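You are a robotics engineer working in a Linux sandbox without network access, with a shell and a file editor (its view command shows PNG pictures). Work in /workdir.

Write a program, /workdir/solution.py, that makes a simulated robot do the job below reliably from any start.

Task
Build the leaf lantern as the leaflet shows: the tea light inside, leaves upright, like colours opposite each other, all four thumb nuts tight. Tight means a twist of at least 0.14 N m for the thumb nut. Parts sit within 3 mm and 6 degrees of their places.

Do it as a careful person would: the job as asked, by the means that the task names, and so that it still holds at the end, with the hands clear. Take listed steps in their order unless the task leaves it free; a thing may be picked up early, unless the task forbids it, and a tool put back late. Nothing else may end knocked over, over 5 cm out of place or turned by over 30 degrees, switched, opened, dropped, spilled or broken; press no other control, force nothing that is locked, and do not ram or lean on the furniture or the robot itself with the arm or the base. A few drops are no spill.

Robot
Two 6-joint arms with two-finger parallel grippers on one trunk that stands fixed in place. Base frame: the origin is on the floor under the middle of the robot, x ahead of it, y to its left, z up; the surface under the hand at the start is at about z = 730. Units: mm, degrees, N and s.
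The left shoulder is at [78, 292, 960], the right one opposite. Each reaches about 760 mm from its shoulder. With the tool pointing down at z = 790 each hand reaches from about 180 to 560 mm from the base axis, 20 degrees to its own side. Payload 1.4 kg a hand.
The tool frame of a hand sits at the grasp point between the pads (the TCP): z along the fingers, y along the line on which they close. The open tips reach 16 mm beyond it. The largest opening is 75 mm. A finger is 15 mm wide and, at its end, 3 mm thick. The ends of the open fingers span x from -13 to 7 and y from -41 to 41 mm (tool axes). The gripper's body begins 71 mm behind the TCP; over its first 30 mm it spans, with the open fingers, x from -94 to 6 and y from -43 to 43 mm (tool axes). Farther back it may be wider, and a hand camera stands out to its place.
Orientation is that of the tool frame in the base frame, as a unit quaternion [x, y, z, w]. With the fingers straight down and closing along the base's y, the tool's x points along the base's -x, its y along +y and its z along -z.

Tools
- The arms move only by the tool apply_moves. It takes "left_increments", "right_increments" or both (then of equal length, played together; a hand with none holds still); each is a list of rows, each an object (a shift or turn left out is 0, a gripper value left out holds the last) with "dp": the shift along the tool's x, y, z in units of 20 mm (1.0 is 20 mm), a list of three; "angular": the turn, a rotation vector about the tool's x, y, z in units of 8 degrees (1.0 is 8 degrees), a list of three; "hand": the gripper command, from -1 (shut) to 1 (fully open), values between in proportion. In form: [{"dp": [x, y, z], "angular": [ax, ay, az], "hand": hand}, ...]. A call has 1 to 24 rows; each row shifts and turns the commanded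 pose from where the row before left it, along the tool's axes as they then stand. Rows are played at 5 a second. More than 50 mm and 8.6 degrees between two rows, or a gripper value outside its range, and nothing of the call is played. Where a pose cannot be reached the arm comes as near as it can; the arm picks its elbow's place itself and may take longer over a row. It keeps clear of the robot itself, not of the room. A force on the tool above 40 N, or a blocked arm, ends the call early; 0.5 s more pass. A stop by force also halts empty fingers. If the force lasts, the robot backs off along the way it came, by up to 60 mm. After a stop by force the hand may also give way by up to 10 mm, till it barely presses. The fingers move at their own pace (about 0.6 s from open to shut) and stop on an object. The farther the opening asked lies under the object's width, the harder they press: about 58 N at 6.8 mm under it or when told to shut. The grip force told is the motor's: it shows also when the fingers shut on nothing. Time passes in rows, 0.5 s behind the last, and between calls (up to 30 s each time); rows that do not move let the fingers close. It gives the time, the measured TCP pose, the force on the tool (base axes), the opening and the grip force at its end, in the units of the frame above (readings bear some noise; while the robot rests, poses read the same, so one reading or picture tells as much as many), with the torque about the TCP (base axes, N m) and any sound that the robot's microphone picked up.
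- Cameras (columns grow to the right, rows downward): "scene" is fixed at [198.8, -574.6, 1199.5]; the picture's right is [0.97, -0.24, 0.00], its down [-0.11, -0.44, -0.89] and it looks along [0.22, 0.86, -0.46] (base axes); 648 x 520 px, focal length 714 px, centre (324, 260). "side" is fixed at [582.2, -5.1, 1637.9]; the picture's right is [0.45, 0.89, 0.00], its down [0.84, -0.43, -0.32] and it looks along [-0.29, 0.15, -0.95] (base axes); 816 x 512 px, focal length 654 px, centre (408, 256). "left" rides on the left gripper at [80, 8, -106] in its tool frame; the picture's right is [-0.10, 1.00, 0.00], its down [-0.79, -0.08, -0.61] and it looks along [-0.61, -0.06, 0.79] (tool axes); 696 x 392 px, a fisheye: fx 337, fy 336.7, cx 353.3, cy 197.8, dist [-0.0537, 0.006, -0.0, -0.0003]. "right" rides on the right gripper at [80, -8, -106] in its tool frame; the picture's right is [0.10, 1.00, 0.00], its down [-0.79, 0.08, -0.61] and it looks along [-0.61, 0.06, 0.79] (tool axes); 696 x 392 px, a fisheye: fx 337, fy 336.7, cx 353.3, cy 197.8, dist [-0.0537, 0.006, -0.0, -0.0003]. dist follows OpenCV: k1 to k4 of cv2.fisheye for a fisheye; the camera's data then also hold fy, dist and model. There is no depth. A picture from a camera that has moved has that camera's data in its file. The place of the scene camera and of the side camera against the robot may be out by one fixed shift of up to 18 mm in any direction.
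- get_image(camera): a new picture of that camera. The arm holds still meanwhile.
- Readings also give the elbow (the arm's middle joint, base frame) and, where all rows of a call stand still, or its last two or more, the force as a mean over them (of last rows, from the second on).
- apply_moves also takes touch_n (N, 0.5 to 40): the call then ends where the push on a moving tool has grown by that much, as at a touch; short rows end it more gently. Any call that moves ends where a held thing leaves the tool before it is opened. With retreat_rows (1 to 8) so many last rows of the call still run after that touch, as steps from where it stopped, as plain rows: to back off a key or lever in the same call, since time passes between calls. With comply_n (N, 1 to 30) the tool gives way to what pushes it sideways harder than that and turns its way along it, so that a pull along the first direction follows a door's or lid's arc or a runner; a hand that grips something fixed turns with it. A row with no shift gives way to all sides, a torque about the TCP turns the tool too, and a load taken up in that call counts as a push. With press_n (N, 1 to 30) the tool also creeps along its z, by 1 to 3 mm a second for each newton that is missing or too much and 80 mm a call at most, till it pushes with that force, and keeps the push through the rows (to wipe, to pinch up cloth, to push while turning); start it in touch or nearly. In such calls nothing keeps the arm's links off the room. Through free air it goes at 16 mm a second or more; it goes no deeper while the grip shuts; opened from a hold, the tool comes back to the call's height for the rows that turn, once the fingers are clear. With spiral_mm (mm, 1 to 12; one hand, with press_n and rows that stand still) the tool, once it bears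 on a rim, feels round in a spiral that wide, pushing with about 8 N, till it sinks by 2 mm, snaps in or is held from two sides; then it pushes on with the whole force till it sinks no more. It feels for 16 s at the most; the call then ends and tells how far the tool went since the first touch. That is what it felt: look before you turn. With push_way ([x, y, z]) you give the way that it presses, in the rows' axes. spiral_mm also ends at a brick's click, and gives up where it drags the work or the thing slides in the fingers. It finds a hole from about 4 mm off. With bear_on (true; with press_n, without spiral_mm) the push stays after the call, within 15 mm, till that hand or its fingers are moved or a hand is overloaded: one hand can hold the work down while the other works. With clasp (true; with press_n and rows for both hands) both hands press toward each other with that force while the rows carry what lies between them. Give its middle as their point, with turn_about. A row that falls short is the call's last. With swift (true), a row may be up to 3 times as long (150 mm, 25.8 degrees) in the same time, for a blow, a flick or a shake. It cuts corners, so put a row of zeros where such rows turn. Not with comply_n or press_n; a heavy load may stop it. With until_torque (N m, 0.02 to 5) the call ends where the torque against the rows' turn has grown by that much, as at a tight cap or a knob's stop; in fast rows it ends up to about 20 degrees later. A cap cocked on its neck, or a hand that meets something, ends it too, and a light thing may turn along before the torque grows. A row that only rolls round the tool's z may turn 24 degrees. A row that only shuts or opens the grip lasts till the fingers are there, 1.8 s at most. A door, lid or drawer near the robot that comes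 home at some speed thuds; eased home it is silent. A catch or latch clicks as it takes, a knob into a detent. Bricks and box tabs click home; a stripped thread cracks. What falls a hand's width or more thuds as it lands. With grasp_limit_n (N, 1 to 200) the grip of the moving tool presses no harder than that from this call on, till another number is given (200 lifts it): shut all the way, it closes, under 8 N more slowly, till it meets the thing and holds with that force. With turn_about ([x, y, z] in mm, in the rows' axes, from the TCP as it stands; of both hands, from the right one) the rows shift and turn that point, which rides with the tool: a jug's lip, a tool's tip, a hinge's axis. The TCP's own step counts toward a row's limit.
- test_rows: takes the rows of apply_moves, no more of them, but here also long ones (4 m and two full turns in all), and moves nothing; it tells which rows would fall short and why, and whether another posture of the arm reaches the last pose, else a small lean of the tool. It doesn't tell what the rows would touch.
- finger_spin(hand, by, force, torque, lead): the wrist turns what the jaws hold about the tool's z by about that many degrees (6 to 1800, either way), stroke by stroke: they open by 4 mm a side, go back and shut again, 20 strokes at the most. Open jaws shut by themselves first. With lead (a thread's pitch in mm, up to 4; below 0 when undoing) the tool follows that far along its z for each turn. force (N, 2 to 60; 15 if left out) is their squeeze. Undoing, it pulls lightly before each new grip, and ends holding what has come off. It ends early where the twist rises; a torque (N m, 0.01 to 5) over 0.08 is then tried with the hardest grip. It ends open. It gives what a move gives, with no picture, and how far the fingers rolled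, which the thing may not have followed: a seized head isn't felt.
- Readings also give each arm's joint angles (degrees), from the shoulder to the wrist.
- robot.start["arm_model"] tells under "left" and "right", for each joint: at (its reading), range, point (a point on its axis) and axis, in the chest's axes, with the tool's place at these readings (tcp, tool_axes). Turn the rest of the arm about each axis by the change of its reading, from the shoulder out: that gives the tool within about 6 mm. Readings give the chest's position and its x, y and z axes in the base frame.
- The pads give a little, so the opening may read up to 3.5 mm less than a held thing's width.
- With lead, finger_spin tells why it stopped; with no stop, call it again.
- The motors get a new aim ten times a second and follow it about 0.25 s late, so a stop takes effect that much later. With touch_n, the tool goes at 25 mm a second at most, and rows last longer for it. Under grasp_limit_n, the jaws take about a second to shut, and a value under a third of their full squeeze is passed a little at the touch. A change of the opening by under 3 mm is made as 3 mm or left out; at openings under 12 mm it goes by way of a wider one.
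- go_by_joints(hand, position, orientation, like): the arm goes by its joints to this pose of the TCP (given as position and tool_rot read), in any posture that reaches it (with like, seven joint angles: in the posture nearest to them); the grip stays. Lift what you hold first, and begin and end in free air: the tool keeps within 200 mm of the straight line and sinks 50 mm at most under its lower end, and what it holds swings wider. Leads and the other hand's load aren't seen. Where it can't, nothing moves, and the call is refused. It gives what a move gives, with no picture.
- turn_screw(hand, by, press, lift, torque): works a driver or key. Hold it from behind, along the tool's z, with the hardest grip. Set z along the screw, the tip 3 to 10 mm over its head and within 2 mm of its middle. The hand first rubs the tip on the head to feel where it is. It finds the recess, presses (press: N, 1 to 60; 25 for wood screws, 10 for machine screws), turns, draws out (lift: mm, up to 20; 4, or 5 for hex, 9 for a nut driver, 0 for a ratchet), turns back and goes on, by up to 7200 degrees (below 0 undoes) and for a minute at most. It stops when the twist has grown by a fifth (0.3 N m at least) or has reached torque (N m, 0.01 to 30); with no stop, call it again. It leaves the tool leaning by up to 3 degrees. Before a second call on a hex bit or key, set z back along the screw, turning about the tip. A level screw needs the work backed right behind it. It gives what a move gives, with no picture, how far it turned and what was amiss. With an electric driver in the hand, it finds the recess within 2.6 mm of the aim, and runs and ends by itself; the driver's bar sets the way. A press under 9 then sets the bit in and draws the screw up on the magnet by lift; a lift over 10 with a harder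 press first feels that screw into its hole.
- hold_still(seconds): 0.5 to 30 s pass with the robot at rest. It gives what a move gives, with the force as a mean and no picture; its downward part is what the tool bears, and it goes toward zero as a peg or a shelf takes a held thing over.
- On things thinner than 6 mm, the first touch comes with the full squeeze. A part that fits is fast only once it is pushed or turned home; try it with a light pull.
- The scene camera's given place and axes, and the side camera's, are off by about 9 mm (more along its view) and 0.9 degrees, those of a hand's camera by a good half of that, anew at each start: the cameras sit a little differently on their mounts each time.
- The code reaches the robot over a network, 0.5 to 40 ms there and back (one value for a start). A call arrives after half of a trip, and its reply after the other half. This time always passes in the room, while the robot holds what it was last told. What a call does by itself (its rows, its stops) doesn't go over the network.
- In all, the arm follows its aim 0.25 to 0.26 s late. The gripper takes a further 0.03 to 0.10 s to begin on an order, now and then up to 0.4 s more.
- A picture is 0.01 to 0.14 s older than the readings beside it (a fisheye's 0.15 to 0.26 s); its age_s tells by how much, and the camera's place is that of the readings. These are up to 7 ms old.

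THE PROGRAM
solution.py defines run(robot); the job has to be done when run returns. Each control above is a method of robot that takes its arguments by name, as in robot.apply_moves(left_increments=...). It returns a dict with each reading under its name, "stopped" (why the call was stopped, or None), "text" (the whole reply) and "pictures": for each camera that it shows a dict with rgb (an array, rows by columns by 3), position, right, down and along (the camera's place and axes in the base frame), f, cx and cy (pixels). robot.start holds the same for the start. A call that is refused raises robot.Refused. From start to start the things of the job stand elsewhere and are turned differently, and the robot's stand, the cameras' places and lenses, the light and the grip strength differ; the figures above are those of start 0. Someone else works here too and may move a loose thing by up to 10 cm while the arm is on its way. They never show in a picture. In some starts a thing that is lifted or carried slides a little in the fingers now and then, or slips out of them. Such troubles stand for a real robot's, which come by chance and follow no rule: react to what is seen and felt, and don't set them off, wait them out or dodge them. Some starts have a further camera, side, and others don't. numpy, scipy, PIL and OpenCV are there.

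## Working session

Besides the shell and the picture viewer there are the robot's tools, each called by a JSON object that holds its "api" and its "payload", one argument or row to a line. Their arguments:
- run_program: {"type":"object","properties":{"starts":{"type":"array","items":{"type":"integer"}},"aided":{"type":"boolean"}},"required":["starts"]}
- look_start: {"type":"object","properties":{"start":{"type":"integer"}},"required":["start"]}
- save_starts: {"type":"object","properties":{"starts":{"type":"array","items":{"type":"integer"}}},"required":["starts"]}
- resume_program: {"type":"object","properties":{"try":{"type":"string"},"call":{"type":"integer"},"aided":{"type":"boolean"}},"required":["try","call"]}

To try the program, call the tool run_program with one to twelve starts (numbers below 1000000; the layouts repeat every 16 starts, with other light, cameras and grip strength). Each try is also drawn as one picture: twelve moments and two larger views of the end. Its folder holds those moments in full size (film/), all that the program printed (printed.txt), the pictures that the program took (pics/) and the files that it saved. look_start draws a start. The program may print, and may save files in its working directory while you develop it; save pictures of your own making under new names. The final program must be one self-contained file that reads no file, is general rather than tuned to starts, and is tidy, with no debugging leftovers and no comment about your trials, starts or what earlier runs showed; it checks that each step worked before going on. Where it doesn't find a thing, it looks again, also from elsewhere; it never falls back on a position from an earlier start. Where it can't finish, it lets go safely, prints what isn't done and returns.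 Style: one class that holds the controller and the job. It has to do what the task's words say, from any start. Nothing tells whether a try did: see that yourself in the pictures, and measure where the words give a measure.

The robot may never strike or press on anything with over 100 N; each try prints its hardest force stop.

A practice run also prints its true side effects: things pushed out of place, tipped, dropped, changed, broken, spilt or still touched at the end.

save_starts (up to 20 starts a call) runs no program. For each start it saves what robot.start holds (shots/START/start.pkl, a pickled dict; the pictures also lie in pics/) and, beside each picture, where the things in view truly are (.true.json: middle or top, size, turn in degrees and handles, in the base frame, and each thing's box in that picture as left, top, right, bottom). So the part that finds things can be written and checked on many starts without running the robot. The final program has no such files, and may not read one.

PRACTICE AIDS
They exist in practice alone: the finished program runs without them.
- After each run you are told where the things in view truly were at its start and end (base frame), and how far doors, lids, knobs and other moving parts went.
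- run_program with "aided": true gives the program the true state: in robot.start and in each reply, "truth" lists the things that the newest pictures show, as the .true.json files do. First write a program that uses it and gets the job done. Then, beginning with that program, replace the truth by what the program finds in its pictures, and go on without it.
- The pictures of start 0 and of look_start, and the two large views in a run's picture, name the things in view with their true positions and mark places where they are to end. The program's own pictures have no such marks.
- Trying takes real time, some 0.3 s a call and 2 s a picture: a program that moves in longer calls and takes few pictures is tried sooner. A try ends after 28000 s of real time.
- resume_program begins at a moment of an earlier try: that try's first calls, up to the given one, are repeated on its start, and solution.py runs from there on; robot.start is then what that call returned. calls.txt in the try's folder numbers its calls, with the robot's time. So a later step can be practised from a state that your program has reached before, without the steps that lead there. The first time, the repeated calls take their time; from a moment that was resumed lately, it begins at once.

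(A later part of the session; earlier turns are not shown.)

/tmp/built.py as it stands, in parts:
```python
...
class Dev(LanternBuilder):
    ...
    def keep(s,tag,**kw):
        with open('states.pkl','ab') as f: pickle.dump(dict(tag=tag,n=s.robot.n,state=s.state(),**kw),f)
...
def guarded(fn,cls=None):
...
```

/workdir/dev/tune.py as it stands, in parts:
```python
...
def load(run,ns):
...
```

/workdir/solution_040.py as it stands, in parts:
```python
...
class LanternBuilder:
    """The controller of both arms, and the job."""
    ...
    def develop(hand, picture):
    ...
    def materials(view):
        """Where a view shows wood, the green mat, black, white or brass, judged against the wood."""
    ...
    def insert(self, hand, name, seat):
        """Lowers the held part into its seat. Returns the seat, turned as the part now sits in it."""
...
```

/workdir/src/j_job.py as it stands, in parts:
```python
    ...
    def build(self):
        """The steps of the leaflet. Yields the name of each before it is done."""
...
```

```bash
cd /workdir; cat src/b1_kit.py
```

```text
# ---------------------------------------------------------------------------- the kit
# Each part has its origin in the middle of its foot. The board's is in the middle of its top.

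BOARD_TOP = 739.0                           # about; in the robot's frame
BOARD, TABLE = np.array([175.0, 360.0]), -9.0  # half the board's size, and the height of the table under it
MAT = np.array([55.0, 0.0, 1.0])            # middle of the mat's top on the board
BASE_TOP, SEAT, ROD_TIP = 15.0, 11.0, 126.0  # heights on the base: its top, its hollows, the rods' tips
CORNERS = rectangle(50, 50)                 # the rods
POST_HEIGHT, PANE_HEIGHT, NUT_HEIGHT, DOME_PLUG = 100.0, 98.0, 14.1, 10.0
ROOF_PLATE, ROOF_HEIGHT, COLLAR = 5.7, 21.8, 26.0
ROOF_SEAT = SEAT + POST_HEIGHT
NUT_DOWN = ROOF_SEAT + ROOF_PLATE
NUT_LEAD_IN, NUT_GRIP, PITCH = 3.4, 4.0, 1.0  # how far a nut slips on unturned, how high the fingertips hold it, its thread
CROSSWISE = 63                              # tilt of the fingers on a post beyond which it cannot be stood on the board
CELL = 1.5                                  # grid on which things are searched for
PAD = np.array([0.0, 0.0, 7.0])             # middle of the pads in the tool frame


def board_shape():
    return shape(rim(rectangle(95, 95, *MAT[:2]), MAT[2], step=4) + rim(rectangle(*BOARD), 0, step=12))


def room_shape():
    """The racks, and the leaflet that leans back behind the board."""
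    pieces = lump(rectangle(18, 108, -50, 232.5), 0, 12)
    for y in (-265, -205):
        pieces += lump(rectangle(83, 6, 62.5, y), 0, 21)
    for step in range(12):
        pieces += lump(rectangle(80, 360, 280 + 13 * step), TABLE, 25 * step + 15)
    return shape(pieces)


def base_shape():
    pieces = block(rectangle(66, 66), 0, BASE_TOP)
    for x, y in CORNERS:
        pieces += barrel(3, BASE_TOP, ROD_TIP - 10, x, y, step=4) + barrel(3, ROD_TIP - 10, ROD_TIP - 1, x, y, step=1.5)
    return shape(pieces, dark=True)


def post_shape():
    quarter = np.array([[-10, -10], [-2.2, -10], [-2.2, -6], [2.2, -6], [2.2, -10]])
    section = np.vstack([quarter @ turn(Z * angle)[:2, :2].T for angle in (0, 90, 180, 270)])
    square = rectangle(10, 10)
    return shape(rim(section, POST_HEIGHT, 1, 2) + rim(section, 0, -1, 2) + uprights(square, 0, POST_HEIGHT)
                 + lump(square, 0, POST_HEIGHT), dark=True)


def pane_shape():
    """A dark frame round a light window."""
    pieces, window = block(rectangle(43, 1.5), 0, PANE_HEIGHT), np.insert(rectangle(35.5, 41.2), 1, 0, 1)
    for side, k in product((-1, 1), range(4)):
        start, end = window[[k - 1, k]] + [0, 1.5 * side, PANE_HEIGHT / 2]
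        pieces += edge(start, end, side * Y, -side * Y - 0.001 * unit(window[k - 1] + window[k]))
    return shape(pieces, dark=True, gloss=0.3)


def roof_shape():
    pieces = block(rectangle(66, 66), 0, ROOF_PLATE) + barrel(COLLAR, ROOF_PLATE, ROOF_HEIGHT)
    pieces += ring(19.9, ROOF_HEIGHT, outward=-1) + ring(COLLAR, ROOF_HEIGHT)
    return shape(pieces, dark=True)


def nut_shape():
    bore = ring(3.3, NUT_HEIGHT, outward=-1, step=1) + ring(3.3, 0, -1, -1, step=1)
    return shape(drum(10.8, 4, NUT_HEIGHT, 1.5) + bore + ring(6.8, 0, -1, step=2.5) + barrel(6.8, 0, 4))


def light_shape():
    return shape(drum(18.3, 0, 16) + lump(3.5 * circle(6)[:, :2], 16, 33))


def dome_shape():
    cap = np.vstack([radius * circle(16) + height * Z for radius, height in ((29, DOME_PLUG + 1), (23, 17), (8, 22))])
    return shape(ring(29, DOME_PLUG + 1) + ring(5.5, 36.9, step=1) + barrel(6.9, 22, 36, step=1.5) + solid(cap)
                 + ring(19, 0, -1, 0) + lump(18 * circle(12)[:, :2], 0, DOME_PLUG))


def platform_shape():
    """The front of the robot, in its own frame."""
    pieces = lump(rectangle(155, 410), BOARD_TOP, 863)
    for side in (-1, 1):
        pieces += lump(65 * circle(12)[:, :2] + [60, 300 * side], 868, 1030)
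    return shape(pieces)


def gripper_shape(opening):
    """The outlines of the fingers as the hand's own camera sees them, and the bulk of the hand."""
    pieces = []
    for side in (-1, 1):
        def at(x, y, z):
            return np.array([x, side * (opening / 2 + y), z])
        tip, knuckle, root = at(7, 2.89, 16), at(7.1, 7.65, -11.7), at(7.05, 21.95, -46.1)
        pieces += edge(tip, knuckle, X, side * Y, 1.5) + edge(knuckle, root, X, side * Y, 1.5)
        pieces += edge(at(-19, 0.15, -1), at(-48, 2.05, -33), -side * Y, -X + Z, 1.5)
        pieces += edge(at(7, 1.3, 16), at(7, 2.5, 16), X, Z)
        joint = [knuckle, at(7, 0, -11.7), at(-29, 1, -11.7), at(-29, 6, -11.7)]
        pieces += solid([tip, at(7, 0, 16), at(-8, 0, 16), at(-8, 3, 16), *joint])
        pieces += solid([*joint, *(at(x, y, -51) for x in (-70, 7) for y in (3, 24))])
        pieces += solid([at(x, y, z) for x in (-94, 7) for y in (3, 25) for z in (-50, -71)])
    pieces += lump(rectangle(50, 44, -44), -101, -68) + lump(36 * circle(8)[:, :2] + [-44, 0], -260, -101)
    pieces += lump(rectangle(38, 12, 30), -132, -108)
    return shape(pieces, dark=True)


def skin(form, spacing=6.0):
    """Points that cover the solids of a shape."""
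    points = []
    for body in form.solids:
        for a, b, c in body.points[ConvexHull(body.points).simplices]:
            count = int(max(length(b - a), length(c - a), length(c - b)) / spacing) + 1
            shares = np.array([(i, j) for i in range(count + 1) for j in range(count + 1 - i)]) / count
            points.append(a + shares @ [b - a, c - a])
    points = np.vstack(points)
    return points[np.unique((points / (0.6 * spacing)).round(), axis=0, return_index=True)[1]]


@lru_cache(maxsize=None)
def gripper_skin(opening):
    return skin(shape([("solid", body) for body in gripper_shape(opening).solids] + lump(rectangle(17, 24, 82), -126, -90)))


def grip(height, tilt, yaw=0.0, roll=0.0):
    """Tool pose in a part's frame with the middle of the pads at that height."""
    return pointing(height * Z, yaw, tilt, roll) @ pose(-PAD)


def grip_above(height, tilt, yaw=0.0):
    """The same, with the lowest corner of the fingers at that height."""
    return grip(height + 9 * np.cos(np.radians(tilt)) + 7.5 * abs(np.sin(np.radians(tilt))), tilt, yaw)


def squared(tool):
    """The grip that this one turns into once the part is free to lie flat against the pads."""
    pads = tool @ pose(PAD)
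    return pose(pads[:3, 3], turn(np.degrees(np.cross(pads[:3, 1], unit(pads[:3, 1] * [1, 1, 0])))) @ pads[:3, :3]) @ pose(-PAD)


def centred(tool, square):
    """A grip as it was seen, with the part's axis put midway between the pads and, if it is square, a face flat on them."""
    pads = tool @ pose(PAD)
    across = unit(pads[:3, 1] * [1, 1, 0]).round(0 if square else 9)
    rotation = turn(np.degrees(np.cross(pads[:3, 1], across))) @ pads[:3, :3]
    return pose(pads[:3, 3] - (pads[:3, 3] @ across) * across, rotation) @ pose(-PAD)


def stance(top, height, symmetry):
    """The level outline that a part shows at that height when it stands upright."""
    edges = shape(top).edges
    yaws = list(np.arange(0, symmetry, 2.5)) or [0.0]
    return SimpleNamespace(edges=edges, height=height, radius=length(edges[:, :2]).max(), yaws=yaws)


def kind(form, title, material, jaws, rise, lift, symmetry, grips, upright_stance, leans=(), waists=(), paint=None):
    """What the robot needs to know about a kind of part.

    jaws: what they read on it, how wide they open to go round it, and how wide to leave it.
    rise, lift: from how far above they come down to it, and how far up it is free of where it stood.
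    symmetry: the turn after which it looks the same.
    grips: pairs of a cost and a tool pose in its frame.
    leans, waists: the angles at which it rests when it has fallen, and the heights on it at which it is then taken.
    paint: points on its material."""
    points = skin(form)
    middle = (points.min(0) + points.max(0)) / 2
    if paint is None:
        paint = points[np.linspace(0, len(points) - 1, 50).astype(int)]
        paint = paint - 1.5 * unit(paint - middle)
    return SimpleNamespace(form=form, skin=points, middle=middle, small=length(points - middle).max() < 40,
                           title=title, material=material, paint=paint, width=jaws[0], opening=jaws[1], release=jaws[2],
                           rise=rise, lift=lift, grips=grips, stance=upright_stance, leans=(0, *leans), waists=waists,
                           turns=[upright([0, 0, 0], yaw) for yaw in range(0, 360, symmetry)])


def fouls(kind, tool):
    """Whether the fingers would meet the part before they have closed on it with this grip."""
    points = place(tool, gripper_skin(round(kind.width) + 3))
    return any(((points @ body.planes[:, :3].T + body.planes[:, 3]).max(1) < 0).any() for body in kind.form.solids)


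def leaning(kind, tool):
    """How a part, held with this grip, is set on the board.

    A small one leans as far as the hand needs to stay clear of the board; a long one that is held crosswise is laid down."""
    tilt = np.degrees(np.arctan2(-tool[2, 0], -tool[2, 2]))
    angle = tilt - np.clip(tilt, -30, 44) if kind.small else 90 * np.sign(tilt) * (abs(tilt) > CROSSWISE)
    lean = pose(rotation=turn(angle * tool[:3, 1])) @ pose(-kind.middle * Z)
    lowest = min(place(lean, kind.skin)[:, 2].min(), place(lean @ tool, gripper_skin(kind.release))[:, 2].min() - 1.5)
    return shifted(lean, -lowest * Z)


def tumbled(kind, frame):
    """The ways in which a part could rest, or stand propped up, on the spot where it has this pose."""
    centre, floor = kind.skin.mean(0), place(frame, kind.skin)[:, 2].min()
    for lean, yaw in product((*kind.leans, 20), range(0, 360, 20)):
        if lean % 180 or not yaw:
            other = pose(place(frame, centre), turn(Z * yaw) @ turn(X * lean)) @ pose(-centre)
            yield shifted(other, (floor - place(other, kind.skin)[:, 2].min()) * Z)


def seat(frame, entry=0.0, hover=25.0, parent="base", sweep=0, free=False):
    """A place for a part. It comes down from hover mm above, is guided from entry mm above, and is then turned by sweep degrees.

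    On a free place it may stand turned any way."""
    return SimpleNamespace(frame=frame, entry=entry, hover=hover, parent=parent, sweep=sweep, free=free)


TILTS = (0, 10, 20, 30, 40, -15, -30)
PLATE = rim(rectangle(66, 66), 0, step=CELL)
COLLAR_GRIPS = [(abs(t - 20) / 5, grip_above(ROOF_PLATE + 2.5, t, yaw)) for t in TILTS[:5] for yaw in range(0, 360, 15)]
KINDS = {
    "base": kind(base_shape(), "base", "black", (5, 24, 22), 55, 0, 360,
                 [(abs(t - 20) / 5, pose([*corner, 0]) @ grip(90, t, np.degrees(np.arctan2(*-corner[::-1])) + yaw))
                  for t in TILTS[:5] for corner in CORNERS for yaw in range(-75, 76, 25)], stance(PLATE, BASE_TOP, 90)),
    "lantern": kind(base_shape(), "lantern", "black", (50.5, 70, 66), 35, 8, 360,
                    [(cost, pose(ROOF_SEAT * Z) @ tool) for cost, tool in COLLAR_GRIPS], stance(PLATE, ROOF_SEAT + ROOF_PLATE, 90)),
    "light": kind(light_shape(), "tea light", "white", (35.5, 52, 41), 45, 45, 15,
                  [(abs(t - 10) / 5, grip_above(5, t)) for t in (*TILTS, 25, 35)], stance(ring(18.3, 0, step=1), 16, 0),
                  (90, 132), (8,), np.vstack([radius * circle(12) + 15 * Z for radius in (8, 12, 16)])),
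    "post": kind(post_shape(), "post", "black", (19.3, 35, 30), 48, 45, 90,
                 [(abs(t - 20) / 5 + (h - 70) / 5, grip(h, t)) for t in range(0, 51, 5) for h in (70, 84)],
                 stance(rim(rectangle(10, 10), 0, step=1), POST_HEIGHT, 90), (90,), (76, 50, 90)),
    "pane": kind(pane_shape(), "pane", "black", (2.1, 22, 14), 32, 36, 180,
                 [(abs(t - 15) / 5, grip(86, t)) for t in range(0, 51, 5)]
                 + [(t / 5 + 4 + 0.8 * abs(roll), pointing((PANE_HEIGHT - 3) * Z, 0, t, roll) @ pose(-13 * Z))
                    for t in (0, 10, 20) for roll in range(-21, 22, 2) if abs(roll) > 2],
                 None, (90,), paint=shape(rim(rectangle(40, 46, 0, 49), 0, step=7)).edges[:, [0, 2, 1]]),
    "roof": kind(roof_shape(), "roof", "black", (50.5, 70, 64), 45, 45, 90,
                 [entry for k, entry in enumerate(COLLAR_GRIPS) if k % 24 < 6], stance(PLATE, ROOF_PLATE, 90), (180,)),
    "nut": kind(nut_shape(), "thumb nut", "brass", (20, 35, 32), 45, 45, 15,
                [(abs(t - 10) / 4, grip_above(NUT_GRIP, t)) for t in TILTS],
                stance(ring(10.8, 0, step=1), NUT_HEIGHT, 0), (45, 90, 180), (9,)),
    "dome": kind(dome_shape(), "dome", "brass", (12.3, 28, 24), 45, 45, 15, [(abs(t - 15) / 5, grip_above(24, t)) for t in TILTS],
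                 stance(ring(29, 0, step=1), DOME_PLUG + 1, 0), (45, 130), (31, 36)),
}
POSTS, PANES, NUTS = ([f"{name}{k}" for k in range(4)] for name in ("post", "pane", "nut"))
LIGHT_SEAT = seat(pose(12 * Z), 3, 120)
POST_SEATS = [seat(pose([*CORNERS[k], SEAT]), ROD_TIP - SEAT, 125) for k in (1, 2, 0, 3)]
PANE_SEATS = [seat(upright([x, y, SEAT], 90 * (y == 0)), POST_HEIGHT, 110) for x, y in ((50, 0), (0, 50), (0, -50), (-50, 0))]
NUT_SEATS = [seat(pose([*CORNERS[k], ROD_TIP - NUT_LEAD_IN]), NUT_LEAD_IN, 18, sweep=60) for k in (1, 3, 2, 0)]
PIN_SPOTS = [turn(Z * yaw) @ [53, along, NUT_DOWN] for yaw in (0, 90, 180, 270) for along in (-20, 0, 20)]
RACK_SLOTS = [seat(upright([-5 + 45 * k, -235, 0], 90), 21, 32, None) for k in range(4)]
ROOF_PLACE = seat(pose(ROOF_SEAT * Z), ROD_TIP - ROOF_SEAT, 25)
DOME_SEAT = seat(pose((ROOF_SEAT + ROOF_HEIGHT - DOME_PLUG) * Z), DOME_PLUG, 22)
```

```bash
cd /workdir; cat > dev/q21.py <<'EOF'
import sys,glob,os,cv2,numpy as np
R='/workdir/runs/'+sys.argv[1]
calls=[int(l.split()[0]) for l in open(R+'/calls.txt') if 'get_image' in l]
pics=sorted([f for f in glob.glob(R+'/pics/*.png') if not os.path.basename(f).startswith('000_')],key=lambda f:int(os.path.basename(f).split('_')[0]))
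M=dict(zip(calls[::-1],pics[::-1]))
ims=[]
for n in map(int,sys.argv[3:]):
    im=cv2.imread(M[n]); cv2.putText(im,f'{n} {os.path.basename(M[n])}',(5,25),0,.8,(0,0,255),2); ims.append(im)
while len(ims)%2: ims.append(ims[0]*0)
cv2.imwrite(sys.argv[2],np.vstack([np.hstack(ims[i:i+2]) for i in range(0,len(ims),2)]))
EOF
python dev/q21.py 040_start612 v/a612.png 446 448 450 452 456 458; cat src/d_vision.py
```

```text
    # ------------------------------------------------------------------------ seeing

    def add(self, name, form, local, parent=None, slack=None):
        self.parts[name] = SimpleNamespace(
            kind=KINDS.get(name.rstrip("0123")), form=form, local=local, parent=parent, rest=None, slack=slack,
            spread=np.zeros((6, 6)), support=0.0, marks=0.0, haunts=[], lost_at=local[:3, 3])

    def chain(self, name):
        while name:
            yield name
            name = self.parts[name].parent

    def family(self, name):
        """The part and all that moves with it."""
        return [other for other in self.parts if name in self.chain(other)]

    def where(self, name):
        frame = np.eye(4)
        for link in self.chain(name):
            frame = self.parts[link].local @ frame
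        return frame

    def attach(self, name, parent):
        """From now on the part moves with that parent."""
        part = self.parts[name]
        part.local, part.parent = inverse(self.where(parent)) @ self.where(name), parent

    def eye(self, view):
        return self.where(view.hand) @ self.arms[view.hand].mount if view.hand else view.eye

    def silhouette(self, view, names, margin):
        """The pixels that these parts cover, with a margin."""
        covered = np.zeros(view.inside.shape, np.uint8)
        for name in names:
            for body in self.parts[name].form.solids:
                points = place(inverse(self.eye(view)) @ self.where(name), body.points)
                starts = points[:, None, None]
                points = (starts + np.linspace(0, 1, 5)[:, None] * (points[:, None] - starts)).reshape(-1, 3)
                points = points[points[:, 2] > 0.3 * length(points)]
                if len(points) > 2:
                    cv2.fillConvexPoly(covered, cv2.convexHull(project(view.lens, points).astype(np.int32)), 1)
        return cv2.dilate(covered, np.ones((2 * margin + 1,) * 2)) > 0

    def freeze(self, view):
        """Keeps a view good for later, when its hand has moved on."""
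        view.inside = (cv2.erode(view.inside.astype(np.uint8), np.ones((7, 7))) > 0) & ~self.silhouette(view, HANDS, 3)
        view.eye, view.hand = self.eye(view), None
        return view

    @staticmethod
    def develop(hand, picture):
        rgb = picture["rgb"].astype(np.float32)
        rows, columns = np.indices(rgb.shape[:2])
        inside = np.hypot(columns - picture["cx"], rows - picture["cy"]) < 0.99 * picture["f"]
        inside[:3], inside[-3:], inside[:, :3], inside[:, -3:] = False, False, False, False
        smooth = cv2.blur(rgb, (2, 1))
        grain = np.median(length(smooth[:, 2:] - smooth[:, :-2])[inside[:, 1:-1]])
        return SimpleNamespace(hand=hand, lens=picture, rgb=rgb, inside=inside, grain=grain)

    def in_sight(self, view, points, through=None):
        """Pixels of the points, and which of them the picture shows, if it could see through that part."""
        eye = self.eye(view)
        pixels = project(view.lens, place(inverse(eye), points))
        height, width = view.inside.shape
        cells = np.clip(pixels.round().astype(int), 0, [width - 1, height - 1])
        shown = view.inside[cells[:, 1], cells[:, 0]]
        for name, part in self.parts.items():
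            if name in HANDS and not view.hand or name == through:
                continue
            frame = inverse(self.where(name))
            rest = np.nonzero(shown)[0]
            local, origin = place(frame, points[rest]), place(frame, eye[:3, 3])
            blocked = hidden(part.form, origin, local, -0.4)
            if name in HANDS:
                near = length(local) < 40
                blocked |= ~near & hidden(part.form, origin, local, 1.5)
            shown[rest[blocked]] = False
        return pixels, shown

    def dark_behind(self, view, points):
        """Which of the points are seen against a black thing."""
        eye, result = self.eye(view)[:3, 3], np.zeros(len(points), bool)
        for name, part in self.parts.items():
            if part.form.dark and name not in PANES and (view.hand or name not in HANDS):
                frame = inverse(self.where(name))
                result |= hidden(part.form, place(frame, eye), place(frame, points + 300 * unit(points - eye)), -0.4)
        return result

    def match(self, view, names, reach):
        """Pairs the samples on the outlines of these parts with edges found within reach pixels."""
        eye = self.eye(view)
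        rows, owners = [], []
        for name in names:
            frame, form = self.where(name), self.parts[name].form
            points, tangents, outward, dark = outline(form, place(inverse(frame), eye[:3, 3]))
            axes = frame[:3, :3].T
            rows.append(np.hstack([points, place(frame, points), tangents @ axes, outward @ axes, dark[:, None]]))
            owners += [name] * len(points)
        rows, owners = np.vstack(rows), np.array(owners)
        pixels, shown = self.in_sight(view, rows[:, 3:6])
        local, points, tangents, outward, dark = np.split(rows[shown], [3, 6, 9, 12], 1)
        pixels, owners, dark = pixels[shown], owners[shown], dark[:, 0] > 0
        if not len(pixels):
            return None
        along, outside = (project(view.lens, place(inverse(eye), points + 0.2 * way)) - pixels for way in (tangents, outward))
        density = np.minimum(length(along) / 0.2, 1.0)
        along = unit(along)
        across = along[:, ::-1] * [1, -1]
        across[(across * outside).sum(1) < 0] *= -1
        crease = length(outward) == 0
        crease[dark] |= self.dark_behind(view, points[dark] + 1.2 * unit(outward[dark])) & (length(outward[dark]) > 0.01)

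        # A crease close beside another edge would be mistaken for it.
        a, b = cKDTree(pixels).query_pairs(max(3.5, min(reach, 6)), output_type="ndarray").T
        beside = (np.abs((along[a] * along[b]).sum(1)) > 0.9) & (np.abs(((pixels[a] - pixels[b]) * across[a]).sum(1)) > 0.6)
        crowded = np.zeros(len(pixels), bool)
        crowded[a[beside]] = crowded[b[beside]] = True

        steps = np.arange(-reach - 1.25, reach + 1.3, 0.5)
        profile = 0
        for slide in (-0.8, 0, 0.8):
            spots = (pixels[:, None] + steps[:, None] * across[:, None] + slide * along[:, None]).astype(np.float32)
            profile = profile + cv2.remap(view.rgb, spots, None, cv2.INTER_CUBIC, borderMode=cv2.BORDER_REPLICATE) / 3
        light = (np.maximum(profile, 0) / 255) ** 2.2
        change = profile[:, 3:] - profile[:, :-3]
        slope, contrast = length(light[:, 3:] - light[:, :-3]), length(change)[:, 1:-1]
        offsets = (steps[3:] + steps[:-3])[1:-1] / 2
        peak = (slope[:, 1:-1] >= slope[:, :-2]) & (slope[:, 1:-1] > slope[:, 2:])
        brighter = np.maximum(change[..., 0], change[..., 0] - change[..., 2])[:, 1:-1] > 0
        peak &= np.where((dark & ~crease)[:, None], brighter | (contrast < 15), True)
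        peak &= np.where((dark & crease)[:, None], contrast < 60, True)
        score = peak * np.sqrt(contrast) * np.exp(-0.5 * (offsets / reach) ** 2)
        index, best = np.arange(len(pixels)), score.argmax(1)
        low, top, high = (slope[index, best + k] for k in range(3))
        offset = offsets[best] + 0.25 * (low - high) / np.minimum(low - 2 * top + high, -1e-9)
        strength = np.where(score.max(1) > 0, contrast[index, best], 0)
        usable = ~(crease & crowded)
        weight = usable * (strength > max(5, 2 * view.grain)) * density * np.minimum(strength / 20, 1) ** 2
        return SimpleNamespace(view=view, owners=owners, local=local, across=across, weight=weight,
                               telling=usable * density * ~crease,
                               pixels=pixels + np.clip(offset, -reach - 1, reach + 1)[:, None] * across)

    def misfit(self, marks, free):
        """Distances from the outlines to their edges, in pixels, and how they change with the free poses."""
        eye = self.eye(marks.view)
        points = np.zeros_like(marks.local)
        links = {}
        for name in set(marks.owners):
            own = marks.owners == name
            points[own] = place(self.where(name), marks.local[own])
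            for link in self.chain(name):
                links[link] = links.get(link, 0) + own
        links[marks.view.hand] = links.get(marks.view.hand, 0) - np.ones(len(points))
        pixels = project(marks.view.lens, place(inverse(eye), points + np.vstack([np.zeros(3), 0.01 * np.eye(3)])[:, None]))
        errors = ((pixels - marks.pixels) * marks.across).sum(-1)
        gradient = (errors[1:] - errors[0]).T / 0.01
        jacobian = np.zeros((len(points), len(free), 6))
        for slot, name in enumerate(free):
            if name in links:
                frame = self.where(name)
                pull = gradient @ frame[:3, :3] * links[name][:, None]
                jacobian[:, slot] = np.hstack([pull, np.radians(np.cross(place(inverse(frame), points), pull))])
        return errors[0], jacobian.reshape(len(points), -1)

    def fit(self, views, priors, names, reaches):
        """Moves parts and hands until the outlines of the named parts lie on the edges in the pictures.

        priors gives, for each one that may move, its likeliest pose and the covariance of that."""
        stiffness = block_diag(*[np.linalg.inv(spread) for _, spread in priors.values()])
        for reach in reaches:
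            found = [marks for marks in (self.match(view, names, reach) for view in views) if marks]
            tolerance = max(0.5, reach / 4)
            for _ in range(3):
                normal = stiffness.copy()
                drifts = [twist_between(mean, self.parts[name].local) for name, (mean, _) in priors.items()]
                pull = stiffness @ np.concatenate(drifts)
                for marks in found:
                    errors, jacobian = self.misfit(marks, priors)
                    weight = marks.weight / (1 + (errors / tolerance) ** 2) ** 1.5 / (1.5 * tolerance) ** 2
                    normal += jacobian.T @ (jacobian * weight[:, None])
                    pull += jacobian.T @ (weight * errors)
                for name, step in zip(priors, np.linalg.solve(normal, -pull).reshape(-1, 6)):
                    self.parts[name].local = nudged(self.parts[name].local, step)
        spread = np.linalg.inv(normal)
        for slot, name in enumerate(priors):
            self.parts[name].spread = spread[6 * slot:6 * slot + 6, 6 * slot:6 * slot + 6]
        agreed = [(marks, (np.abs(self.misfit(marks, priors)[0]) < 1.0) & (marks.weight > 0)) for marks in found]
        for name in names:
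            part = self.parts[name]
            part.marks = sum((marks.telling * (marks.owners == name)).sum() for marks in found)
            fitting = sum((marks.telling * good * (marks.owners == name)).sum() for marks, good in agreed)
            part.support = fitting / max(part.marks, 1e-9)
        return found

    def snap(self, hand):
        return self.develop(hand, self.robot.get_image(camera=hand)["pictures"][hand])

    def study(self, views, names, reaches=(6, 3, 2), slack=None):
        """Fits the hands and the named parts to the views, and teaches the arms' models what that shows."""
        hands = [view.hand for view in views if view.hand]
        priors = {hand: self.expected(hand) for hand in hands}
        for name in names:
            part = self.parts[name]
            give = (slack or {}).get(name, part.slack)
            held = part.parent in HANDS
            if held and name in POSTS + PANES:
                part.local = inverse(centred(inverse(part.local), True))
            priors[name] = (part.local if part.rest is None else part.rest,
                            carried_spread(inverse(part.local) @ pose(PAD) if held else np.eye(4), give))
        found = self.fit(views, priors, ["board", *names], reaches)
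        if self.parts["board"].support < 0.65 and self.follow_board(views, priors, names):
            priors.update({hand: self.expected(hand) for hand in hands})
            found = self.fit(views, priors, ["board", *names], reaches)
        if self.parts["board"].support > 0.55:
            for hand in hands:
                self.learn(hand, *priors[hand])
        return found

    def follow_board(self, views, priors, names):
        """The board lies loose on the table. Where it fits badly, sees whether it has slid, and returns whether so."""
        board = self.parts["board"]
        if board.marks < 40:
            return False
        kept = {name: copy(part) for name, part in self.parts.items()}
        self.note(self.reply)
        self.fit(views, {"board": (board.local, np.diag(np.square([8, 8, 0.3, 0.1, 0.1, 1.5])))}, ["board"], (24, 16, 10, 6, 3, 2))
        slide = inverse(upright([*board.local[:2, 3], 0], yaw_of(board.local)))
        slid = board.support > 0.85 and np.diag(board.spread)[:2].max() < 1
        for name, part in kept.items():
            vars(self.parts[name]).update(vars(part))
        if slid:
            for arm in self.arms.values():
                arm.stand = slide @ arm.stand
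            self.parts["platform"].local = slide @ self.parts["platform"].local
            self.note(self.reply)
            for name in names:
                self.parts[name].local = priors[name][0]
        return slid

    def agreement(self, name):
        """Share of the outlines of a part and its family that lay on edges at the last fit, and how much of them was in sight."""
        parts = [self.parts[other] for other in self.family(name)]
        marks = sum(part.marks for part in parts)
        return sum(part.support * part.marks for part in parts) / max(marks, 1e-9), marks

    def regain(self, views, name, guesses, margin=0.1, least=0.6):
        """Tries other poses for a part that fits badly. Returns whether one was clearly better."""
        part = self.parts[name]
        spread = carried_spread(inverse(part.local) @ pose(PAD) if part.parent in HANDS else np.eye(4), 3 * np.array(part.slack))
        share, marks = self.agreement(name)
        best, before, enough = (share + margin, part.local), part.local, max(20, 0.6 * marks)
        for guess in guesses:
            part.local = guess
            self.fit(views, {name: (guess, spread)}, self.family(name), (8, 4, 2))
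            share, marks = self.agreement(name)
            if share > max(best[0], least) and marks > enough:
                best = (share, part.local)
        part.local = best[1]
        return part.local is not before
```

View /workdir/v/a612.png

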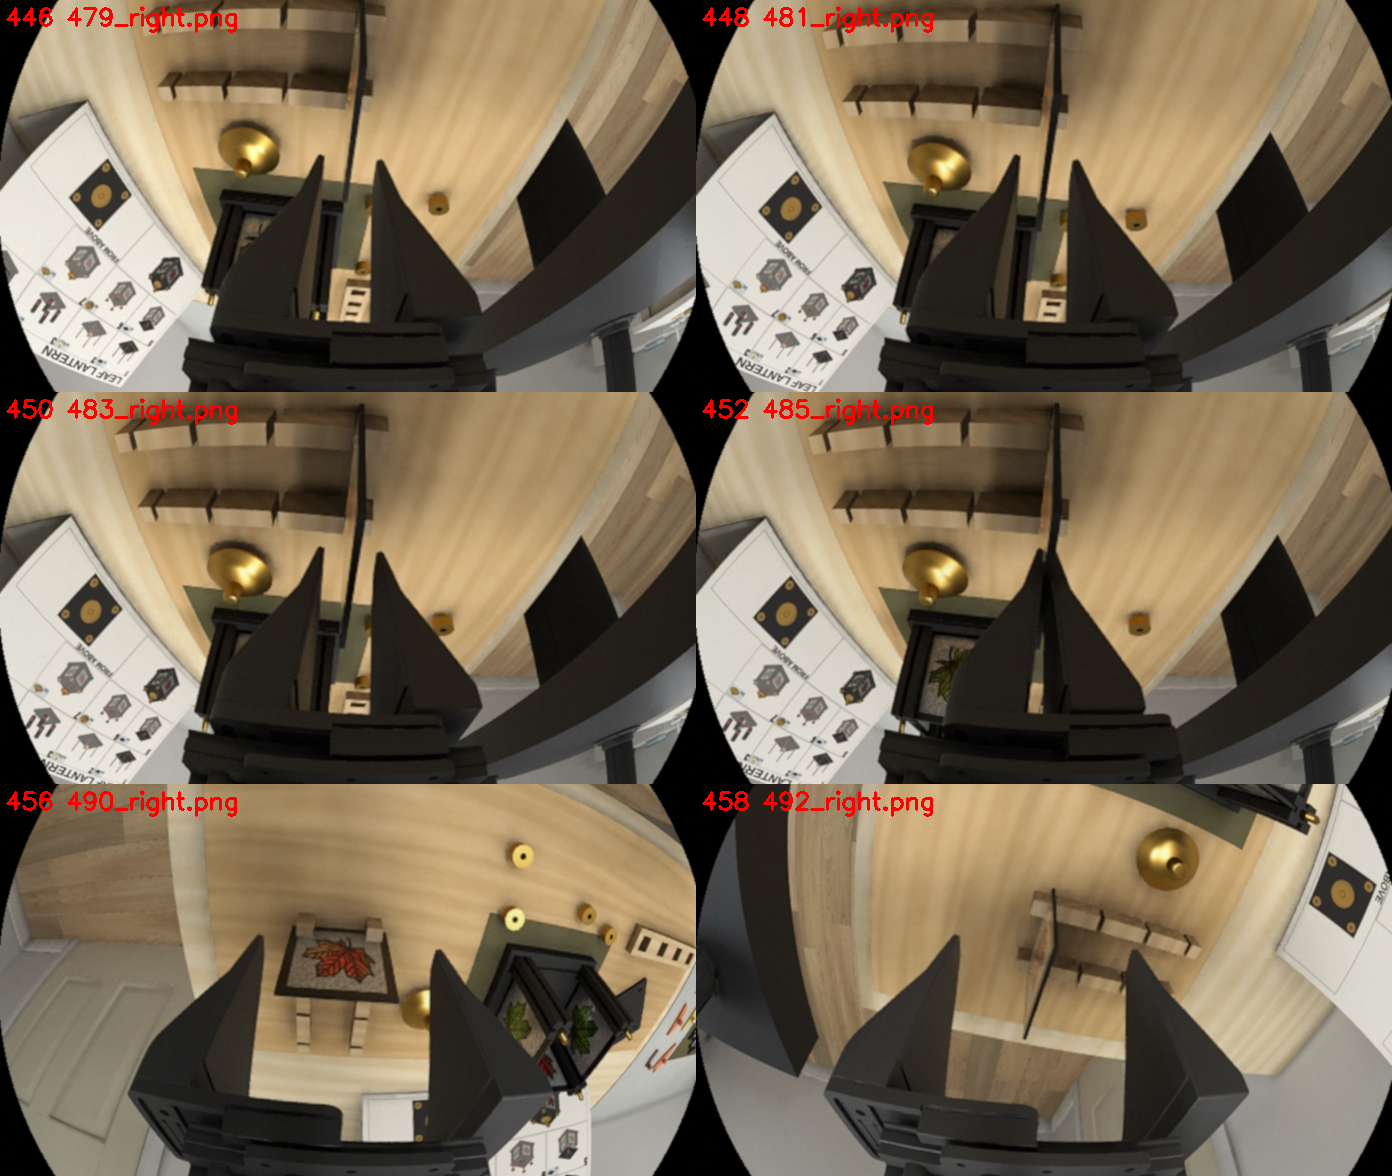

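```bash
cd /workdir; sed -n 1,140p src/e_find.py; cat dev/q17.py; cat > dev/x16.py <<'EOF'

class Halt(Exception): pass
class Probe(Dev):
    def locate(s,name,views,anyhow=True):
        if anyhow:
            s.tries=getattr(s,'tries',0)+1
            s.keep('locate',name=name,views=[(v.hand,v.n,{k:x for k,x in v.lens.items() if k!='rgb'},getattr(v,'eye',None),np.packbits(v.inside)) for v in views])
        r=super().locate(name,views,anyhow)
        if anyhow and not r and len(views)>=8: raise Halt()
        return r
def job(s):
    for step in s.build():
        if step=='the roof': break
run=guarded(job,Probe)
EOF
sh dev/mk.sh dev/x16.py
```

```text
    # ------------------------------------------------------------------------ finding things

    def plan_view(self, view, frame, half_x, half_y, cell):
        """The picture laid onto the level plane of the frame, and where that plane can be seen."""
        xs, ys = np.arange(-half_x, half_x + cell / 2, cell), np.arange(-half_y, half_y + cell / 2, cell)
        grid = np.stack(np.broadcast_arrays(xs[:, None], ys, 0.0), -1)
        pixels = project(view.lens, place(inverse(self.eye(view)) @ frame, grid)).astype(np.float32)
        seen = cv2.remap(view.inside.astype(np.uint8), pixels, None, cv2.INTER_NEAREST) > 0
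        rgb = cv2.remap(view.rgb, pixels, None, cv2.INTER_LINEAR)
        return SimpleNamespace(rgb=rgb, inside=seen, pixels=pixels, grid=grid, cell=cell, frame=frame)

    @staticmethod
    def materials(view):
        """Where a view shows wood, the green mat, black, white or brass, judged against the wood."""
        red, green, blue = np.moveaxis(2.2 * np.log(cv2.GaussianBlur(view.rgb, (0, 0), 0.7) + 4), -1, 0)
        tones = np.stack([green, green - red, blue - green], -1)
        warm = view.inside & (tones[..., 1] < -0.2) & (view.rgb[..., 0] > 100)
        if warm.sum() < 50:
            warm = np.ones_like(warm)
        level, greener, bluer = np.moveaxis(tones - np.median(tones[warm], 0), -1, 0)
        kinds = {"wood": (level > -0.8) & (np.abs(greener) < 0.25) & (np.abs(bluer) < 0.5),
                 "mat": (level < -0.7) & (greener > 0.22) & (bluer < 0.45),
                 "black": (level < -1.3) & (greener > 0.15) & (bluer >= 0.45) | (level < -2.4) & (bluer > 0.1),
                 "white": (level > -0.6) & (greener > 0.15) & (bluer > 0.25) | (level > 0.55) & (bluer > 0.1),
                 "brass": (bluer < -0.35) & (greener < 0.3)}
        return {kind: (found & view.inside).astype(np.float32) for kind, found in kinds.items()}

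    @staticmethod
    def best_square(plan, layers, yaws):
        """The place and yaw at which square bands (map, from, to) are best filled, and how well."""
        reach = int(1.42 * max(outer for _, _, outer in layers) / plan.cell)
        offsets = np.stack(np.meshgrid(*[np.arange(-reach, reach + 1) * plan.cell] * 2, indexing="ij"), -1)
        best = (-1.0, None)
        for yaw in yaws:
            distance = np.abs(offsets @ turn(Z * yaw)[:2, :2]).max(-1)
            score = 1.0
            for layer, inner, outer in layers:
                band = ((distance >= inner) & (distance < outer)).astype(np.float32)
                filled, seen = (cv2.filter2D(image, -1, band / band.sum(), borderType=cv2.BORDER_CONSTANT)
                                for image in (layer, plan.inside.astype(np.float32)))
                score = score * np.maximum(filled, 0) / (seen + 0.15) * 1.15
            cell = np.unravel_index(score.argmax(), score.shape)
            if score[cell] > best[0]:
                best = (score[cell], plan.frame @ upright(plan.grid[cell], yaw))
        return best

    def spot_board(self, view):
        """Score and pose of the board, as far as the pose of the view's hand is right."""
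        plan = self.plan_view(self.freeze(copy(view)), self.arms[view.hand].stand @ upright([450, 0, BOARD_TOP]), 300, 400, 4)
        kinds = self.materials(plan)
        layers = [(kinds["mat"] + kinds["black"], 0, 70), (kinds["mat"], 70, 93), (kinds["wood"], 100, 120)]
        score, middle = self.best_square(plan, layers, range(-20, 21, 4))
        return score, middle @ pose(-MAT * [1, 1, 0])

    def edge_map(self, views, frame, half_x, half_y):
        """Edges that the views agree on in the level plane of the frame, as complex numbers of twice their direction."""
        total, weights = 0j, 0.3
        for view in views:
            plan = self.plan_view(view, frame, half_x, half_y, CELL)
            detail = np.minimum(np.minimum(*(length(np.gradient(plan.pixels, axis=axis)) for axis in (0, 1))), 1.5)
            along_x, along_y = np.gradient(cv2.GaussianBlur(np.log(plan.rgb + 15), (0, 0), 0.8), axis=(0, 1))
            slope = along_x + 1j * along_y
            weight = plan.inside * detail ** 2
            total = total + weight * (slope ** 2).sum(-1) / ((np.abs(slope) ** 2).sum(-1) + 0.05 ** 2)
            weights = weights + weight
        return total / weights, plan.grid

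    def candidates(self, views, stance, centre, half_x, half_y):
        """Scores and poses, best first, at which a part might stand upright within that area."""
        edges, grid = self.edge_map(views, pose([*centre[:2], stance.height]), half_x + stance.radius, half_y + stance.radius)
        size = int(stance.radius / CELL) + 2
        scores = []
        for yaw in stance.yaws:
            points, tangents = (stance.edges[:, k:k + 3] @ turn(Z * yaw).T for k in (0, 3))
            stencil = np.zeros((2 * size + 1,) * 2, complex)
            cells = (points[:, :2] / CELL + size).round().astype(int)
            np.add.at(stencil, tuple(cells.T), -(tangents @ [1, 1j, 0]) ** 2 / len(points))
            scores.append(sum(cv2.filter2D(np.float32(share(edges)), -1, share(stencil), borderType=cv2.BORDER_CONSTANT)
                              for share in (np.real, np.imag)))
        score, yaw = np.max(scores, 0), np.array(stance.yaws)[np.argmax(scores, 0)]
        peaks = np.argwhere((score == cv2.dilate(score, np.ones((9, 9)))) & (score > 0.2))
        found = [(score[i, j], upright(grid[i, j] + [*centre[:2], 0], yaw[i, j])) for i, j in peaks]
        return sorted(found, key=lambda entry: -entry[0])

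    def evidence(self, view, material):
        """For each pixel: 1 where it shows this material on no known thing of it, -1 where nothing of it can be, else 0."""
        shows = self.materials(view)[material] > 0
        known = [name for name in self.parts if name not in HANDS]
        alike = [name for name in known if (self.parts[name].kind or KINDS["base"]).material == material and name != "room"]
        return np.float32(shows & ~self.silhouette(view, alike, 2)) - (~shows & view.inside & ~self.silhouette(view, known, 0))

    def fallen(self, kind, views):
        """Poses, best first, in which a part that has fallen anyhow would show its colour where the views do."""
        chance, ground = np.random.default_rng(0), self.skyline(0)
        maps = [cv2.GaussianBlur(self.evidence(view, kind.material), (0, 0), 1.2) for view in views]
        body = kind.skin[::len(kind.skin) // 150 + 1] - kind.middle

        def weight(points):
            total = 0
            for view, evidence in zip(views, maps):
                pixels = project(view.lens, place(inverse(view.eye), points))
                cells = np.clip(pixels.round().astype(int), 0, np.array(evidence.shape[::-1]) - 1)
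                total = total + np.minimum(*(factor * evidence[cells[..., 1], cells[..., 0]] for factor in (1, 2)))
            return total

        def rested(trials):
            """Places, rotations and scores for rows of x, y, yaw, lean and spin, each let down onto what stands there."""
            rotations = Rotation.from_euler("ZXZ", trials[:, 2:], degrees=True).as_matrix().transpose(0, 2, 1)
            places = trials[:, None, :3] * [1, 1, 0]
            points = places + (body - unit(body)) @ rotations
            places[:, 0, 2] = (ground(points) - (body @ rotations)[..., 2]).max(1)
            return places[:, 0], rotations.transpose(0, 2, 1), weight(places + (kind.paint - kind.middle) @ rotations).mean(1)

        cells = np.mgrid[-BOARD[0] - 40:BOARD[0] + 60:4, -BOARD[1] - 60:BOARD[1] + 60:4, TABLE + 2:160:4].reshape(3, -1).T
        cells = cells[cells[:, 2] > ground(cells)]
        odds = np.maximum(weight(cells) - 1.2, 0) ** 3
        if not odds.any():
            return []
        count, free = 5000, not kind.small
        trials = np.c_[chance.choice(cells[:, :2], count, p=odds / odds.sum()), chance.uniform(0, 360, count),
                       chance.choice(kind.leans, count), np.zeros(count)]
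        trials[::2, 3:] += free * chance.uniform(-1, 1, (count // 2, 2)) * [70, 20]
        spots = chance.choice(kind.paint - kind.middle, count)
        trials[:, :2] -= Rotation.from_euler("ZXZ", trials[:, 2:], degrees=True).apply(spots)[:, :2]
        scores = rested(trials)[2]
        for kept, rounds, step in ((1500, 8, 8), (500, 16, 4), (200, 30, 2)):
            order = np.argsort(-scores)[:kept]
            trials, scores = trials[order], scores[order]
            for _ in range(rounds):
                changes = chance.normal(size=(kept, 5)) * (chance.random((kept, 5)) < 0.5)
                others = trials + step * changes * [0.7, 0.7, 1, free, 2 * free]
                better = (found := rested(others)[2]) > scores
                trials[better], scores[better] = others[better], found[better]
        frames = []
        for middle, rotation, score in sorted(zip(*rested(trials)), key=lambda entry: -entry[2]):
            frame = pose(middle, rotation) @ pose(-kind.middle)
            ends = place(frame, kind.middle + [[0, 0, -25], [0, 0, 25]])
            if score > 0.3 * scores.max() and all(length(ends - other).max() > 9 for other, _ in frames):
                frames.append((ends, frame))
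from q15 import *
import time
ims=[]; from multiprocessing import Pool
def one(c):
    s,views=rebuild(c); name=c['name']; sc=[]; f=s.likeliest
    def lk(*a):
        r=f(*a); sc.append('%.2f L%.0f'%(r[0],lean_of(r[1]['local']) if r[1] else -1)); return r
    s.likeliest=lk; t=time.time()
    ok=s.locate(name,views); ims=[]
    if not ok: return '%s %s NOT FOUND %s %s'%(c['run'],name,c['found'],sc),[]
    P=s.parts[name]; s.fit(views,{name:(P.local,np.eye(6)*1e-6)},[name],(2,))
    m=place(s.where(name),P.kind.middle)
    if len(sc)>1:
        vs=sorted(views,key=lambda v:-s.in_sight(v,place(s.where(name),P.kind.paint),name)[1].sum())[:2]
        for v in vs:
            im=crop(s,v,None,[name],3,m,(230,180)); cv2.putText(im,'%s %d'%(c['run'][-9:],c['looks'][0]),(3,14),0,.5,(0,0,255),1); ims.append(im)
    return (' '.join(map(str,(c['run'],c['looks'][0],name,m.round(),'L%.0f'%lean_of(s.where(name)),'%.2f'%P.support,sc,'%.0fs'%(time.time()-t)))) if len(sc)>1 else ''),ims
with Pool(2) as p:
    for t,i in p.imap(one,C):
        if t: print(t,flush=True)
        ims+=i
cv2.imwrite('../v/a.png',grid(ims[:48],6))
```

```bash
cd /workdir; cat > dev/q22.py <<'EOF'
import sys,glob,os,cv2,json,numpy as np
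sys.path.insert(0,'/workdir')
import solution_040 as S
R='/workdir/runs/'+sys.argv[1]
calls=[int(l.split()[0]) for l in open(R+'/calls.txt') if 'get_image' in l]
pics=sorted([f for f in glob.glob(R+'/pics/*.png') if not os.path.basename(f).startswith('000_')],key=lambda f:int(os.path.basename(f).split('_')[0]))
M=dict(zip(calls[::-1],pics[::-1]))
ims=[]
for n in map(int,sys.argv[3:]):
    im=cv2.imread(M[n]); lens=json.load(open(M[n][:-3]+'json'))
    v=S.LanternBuilder.develop('right',dict(lens,rgb=im[:,:,::-1]))
    m=S.LanternBuilder.materials(v)['black']>0
    o=im.copy(); o[m]=(255,0,255)
    cv2.putText(im,f'{n}',(5,25),0,.8,(0,0,255),2); ims+=[im,o]
print(lens)
cv2.imwrite(sys.argv[2],np.vstack([np.hstack(ims[i:i+2]) for i in range(0,len(ims),2)]))
EOF
python dev/q22.py 040_start612 v/a612.png 456 461 463
```

```text
{'position': [280.7, -169.8, 1010.5], 'right': [0.5976, 0.8017, -0.0125], 'down': [0.6465, -0.4727, 0.5988], 'along': [0.4741, -0.366, -0.8008], 'f': 337.0, 'cx': 353.3, 'cy': 197.8, 'fy': 336.7, 'dist': [-0.0537, 0.006, -0.0, -0.0003], 'model': 'fisheye', 'age_s': 0.215}
```

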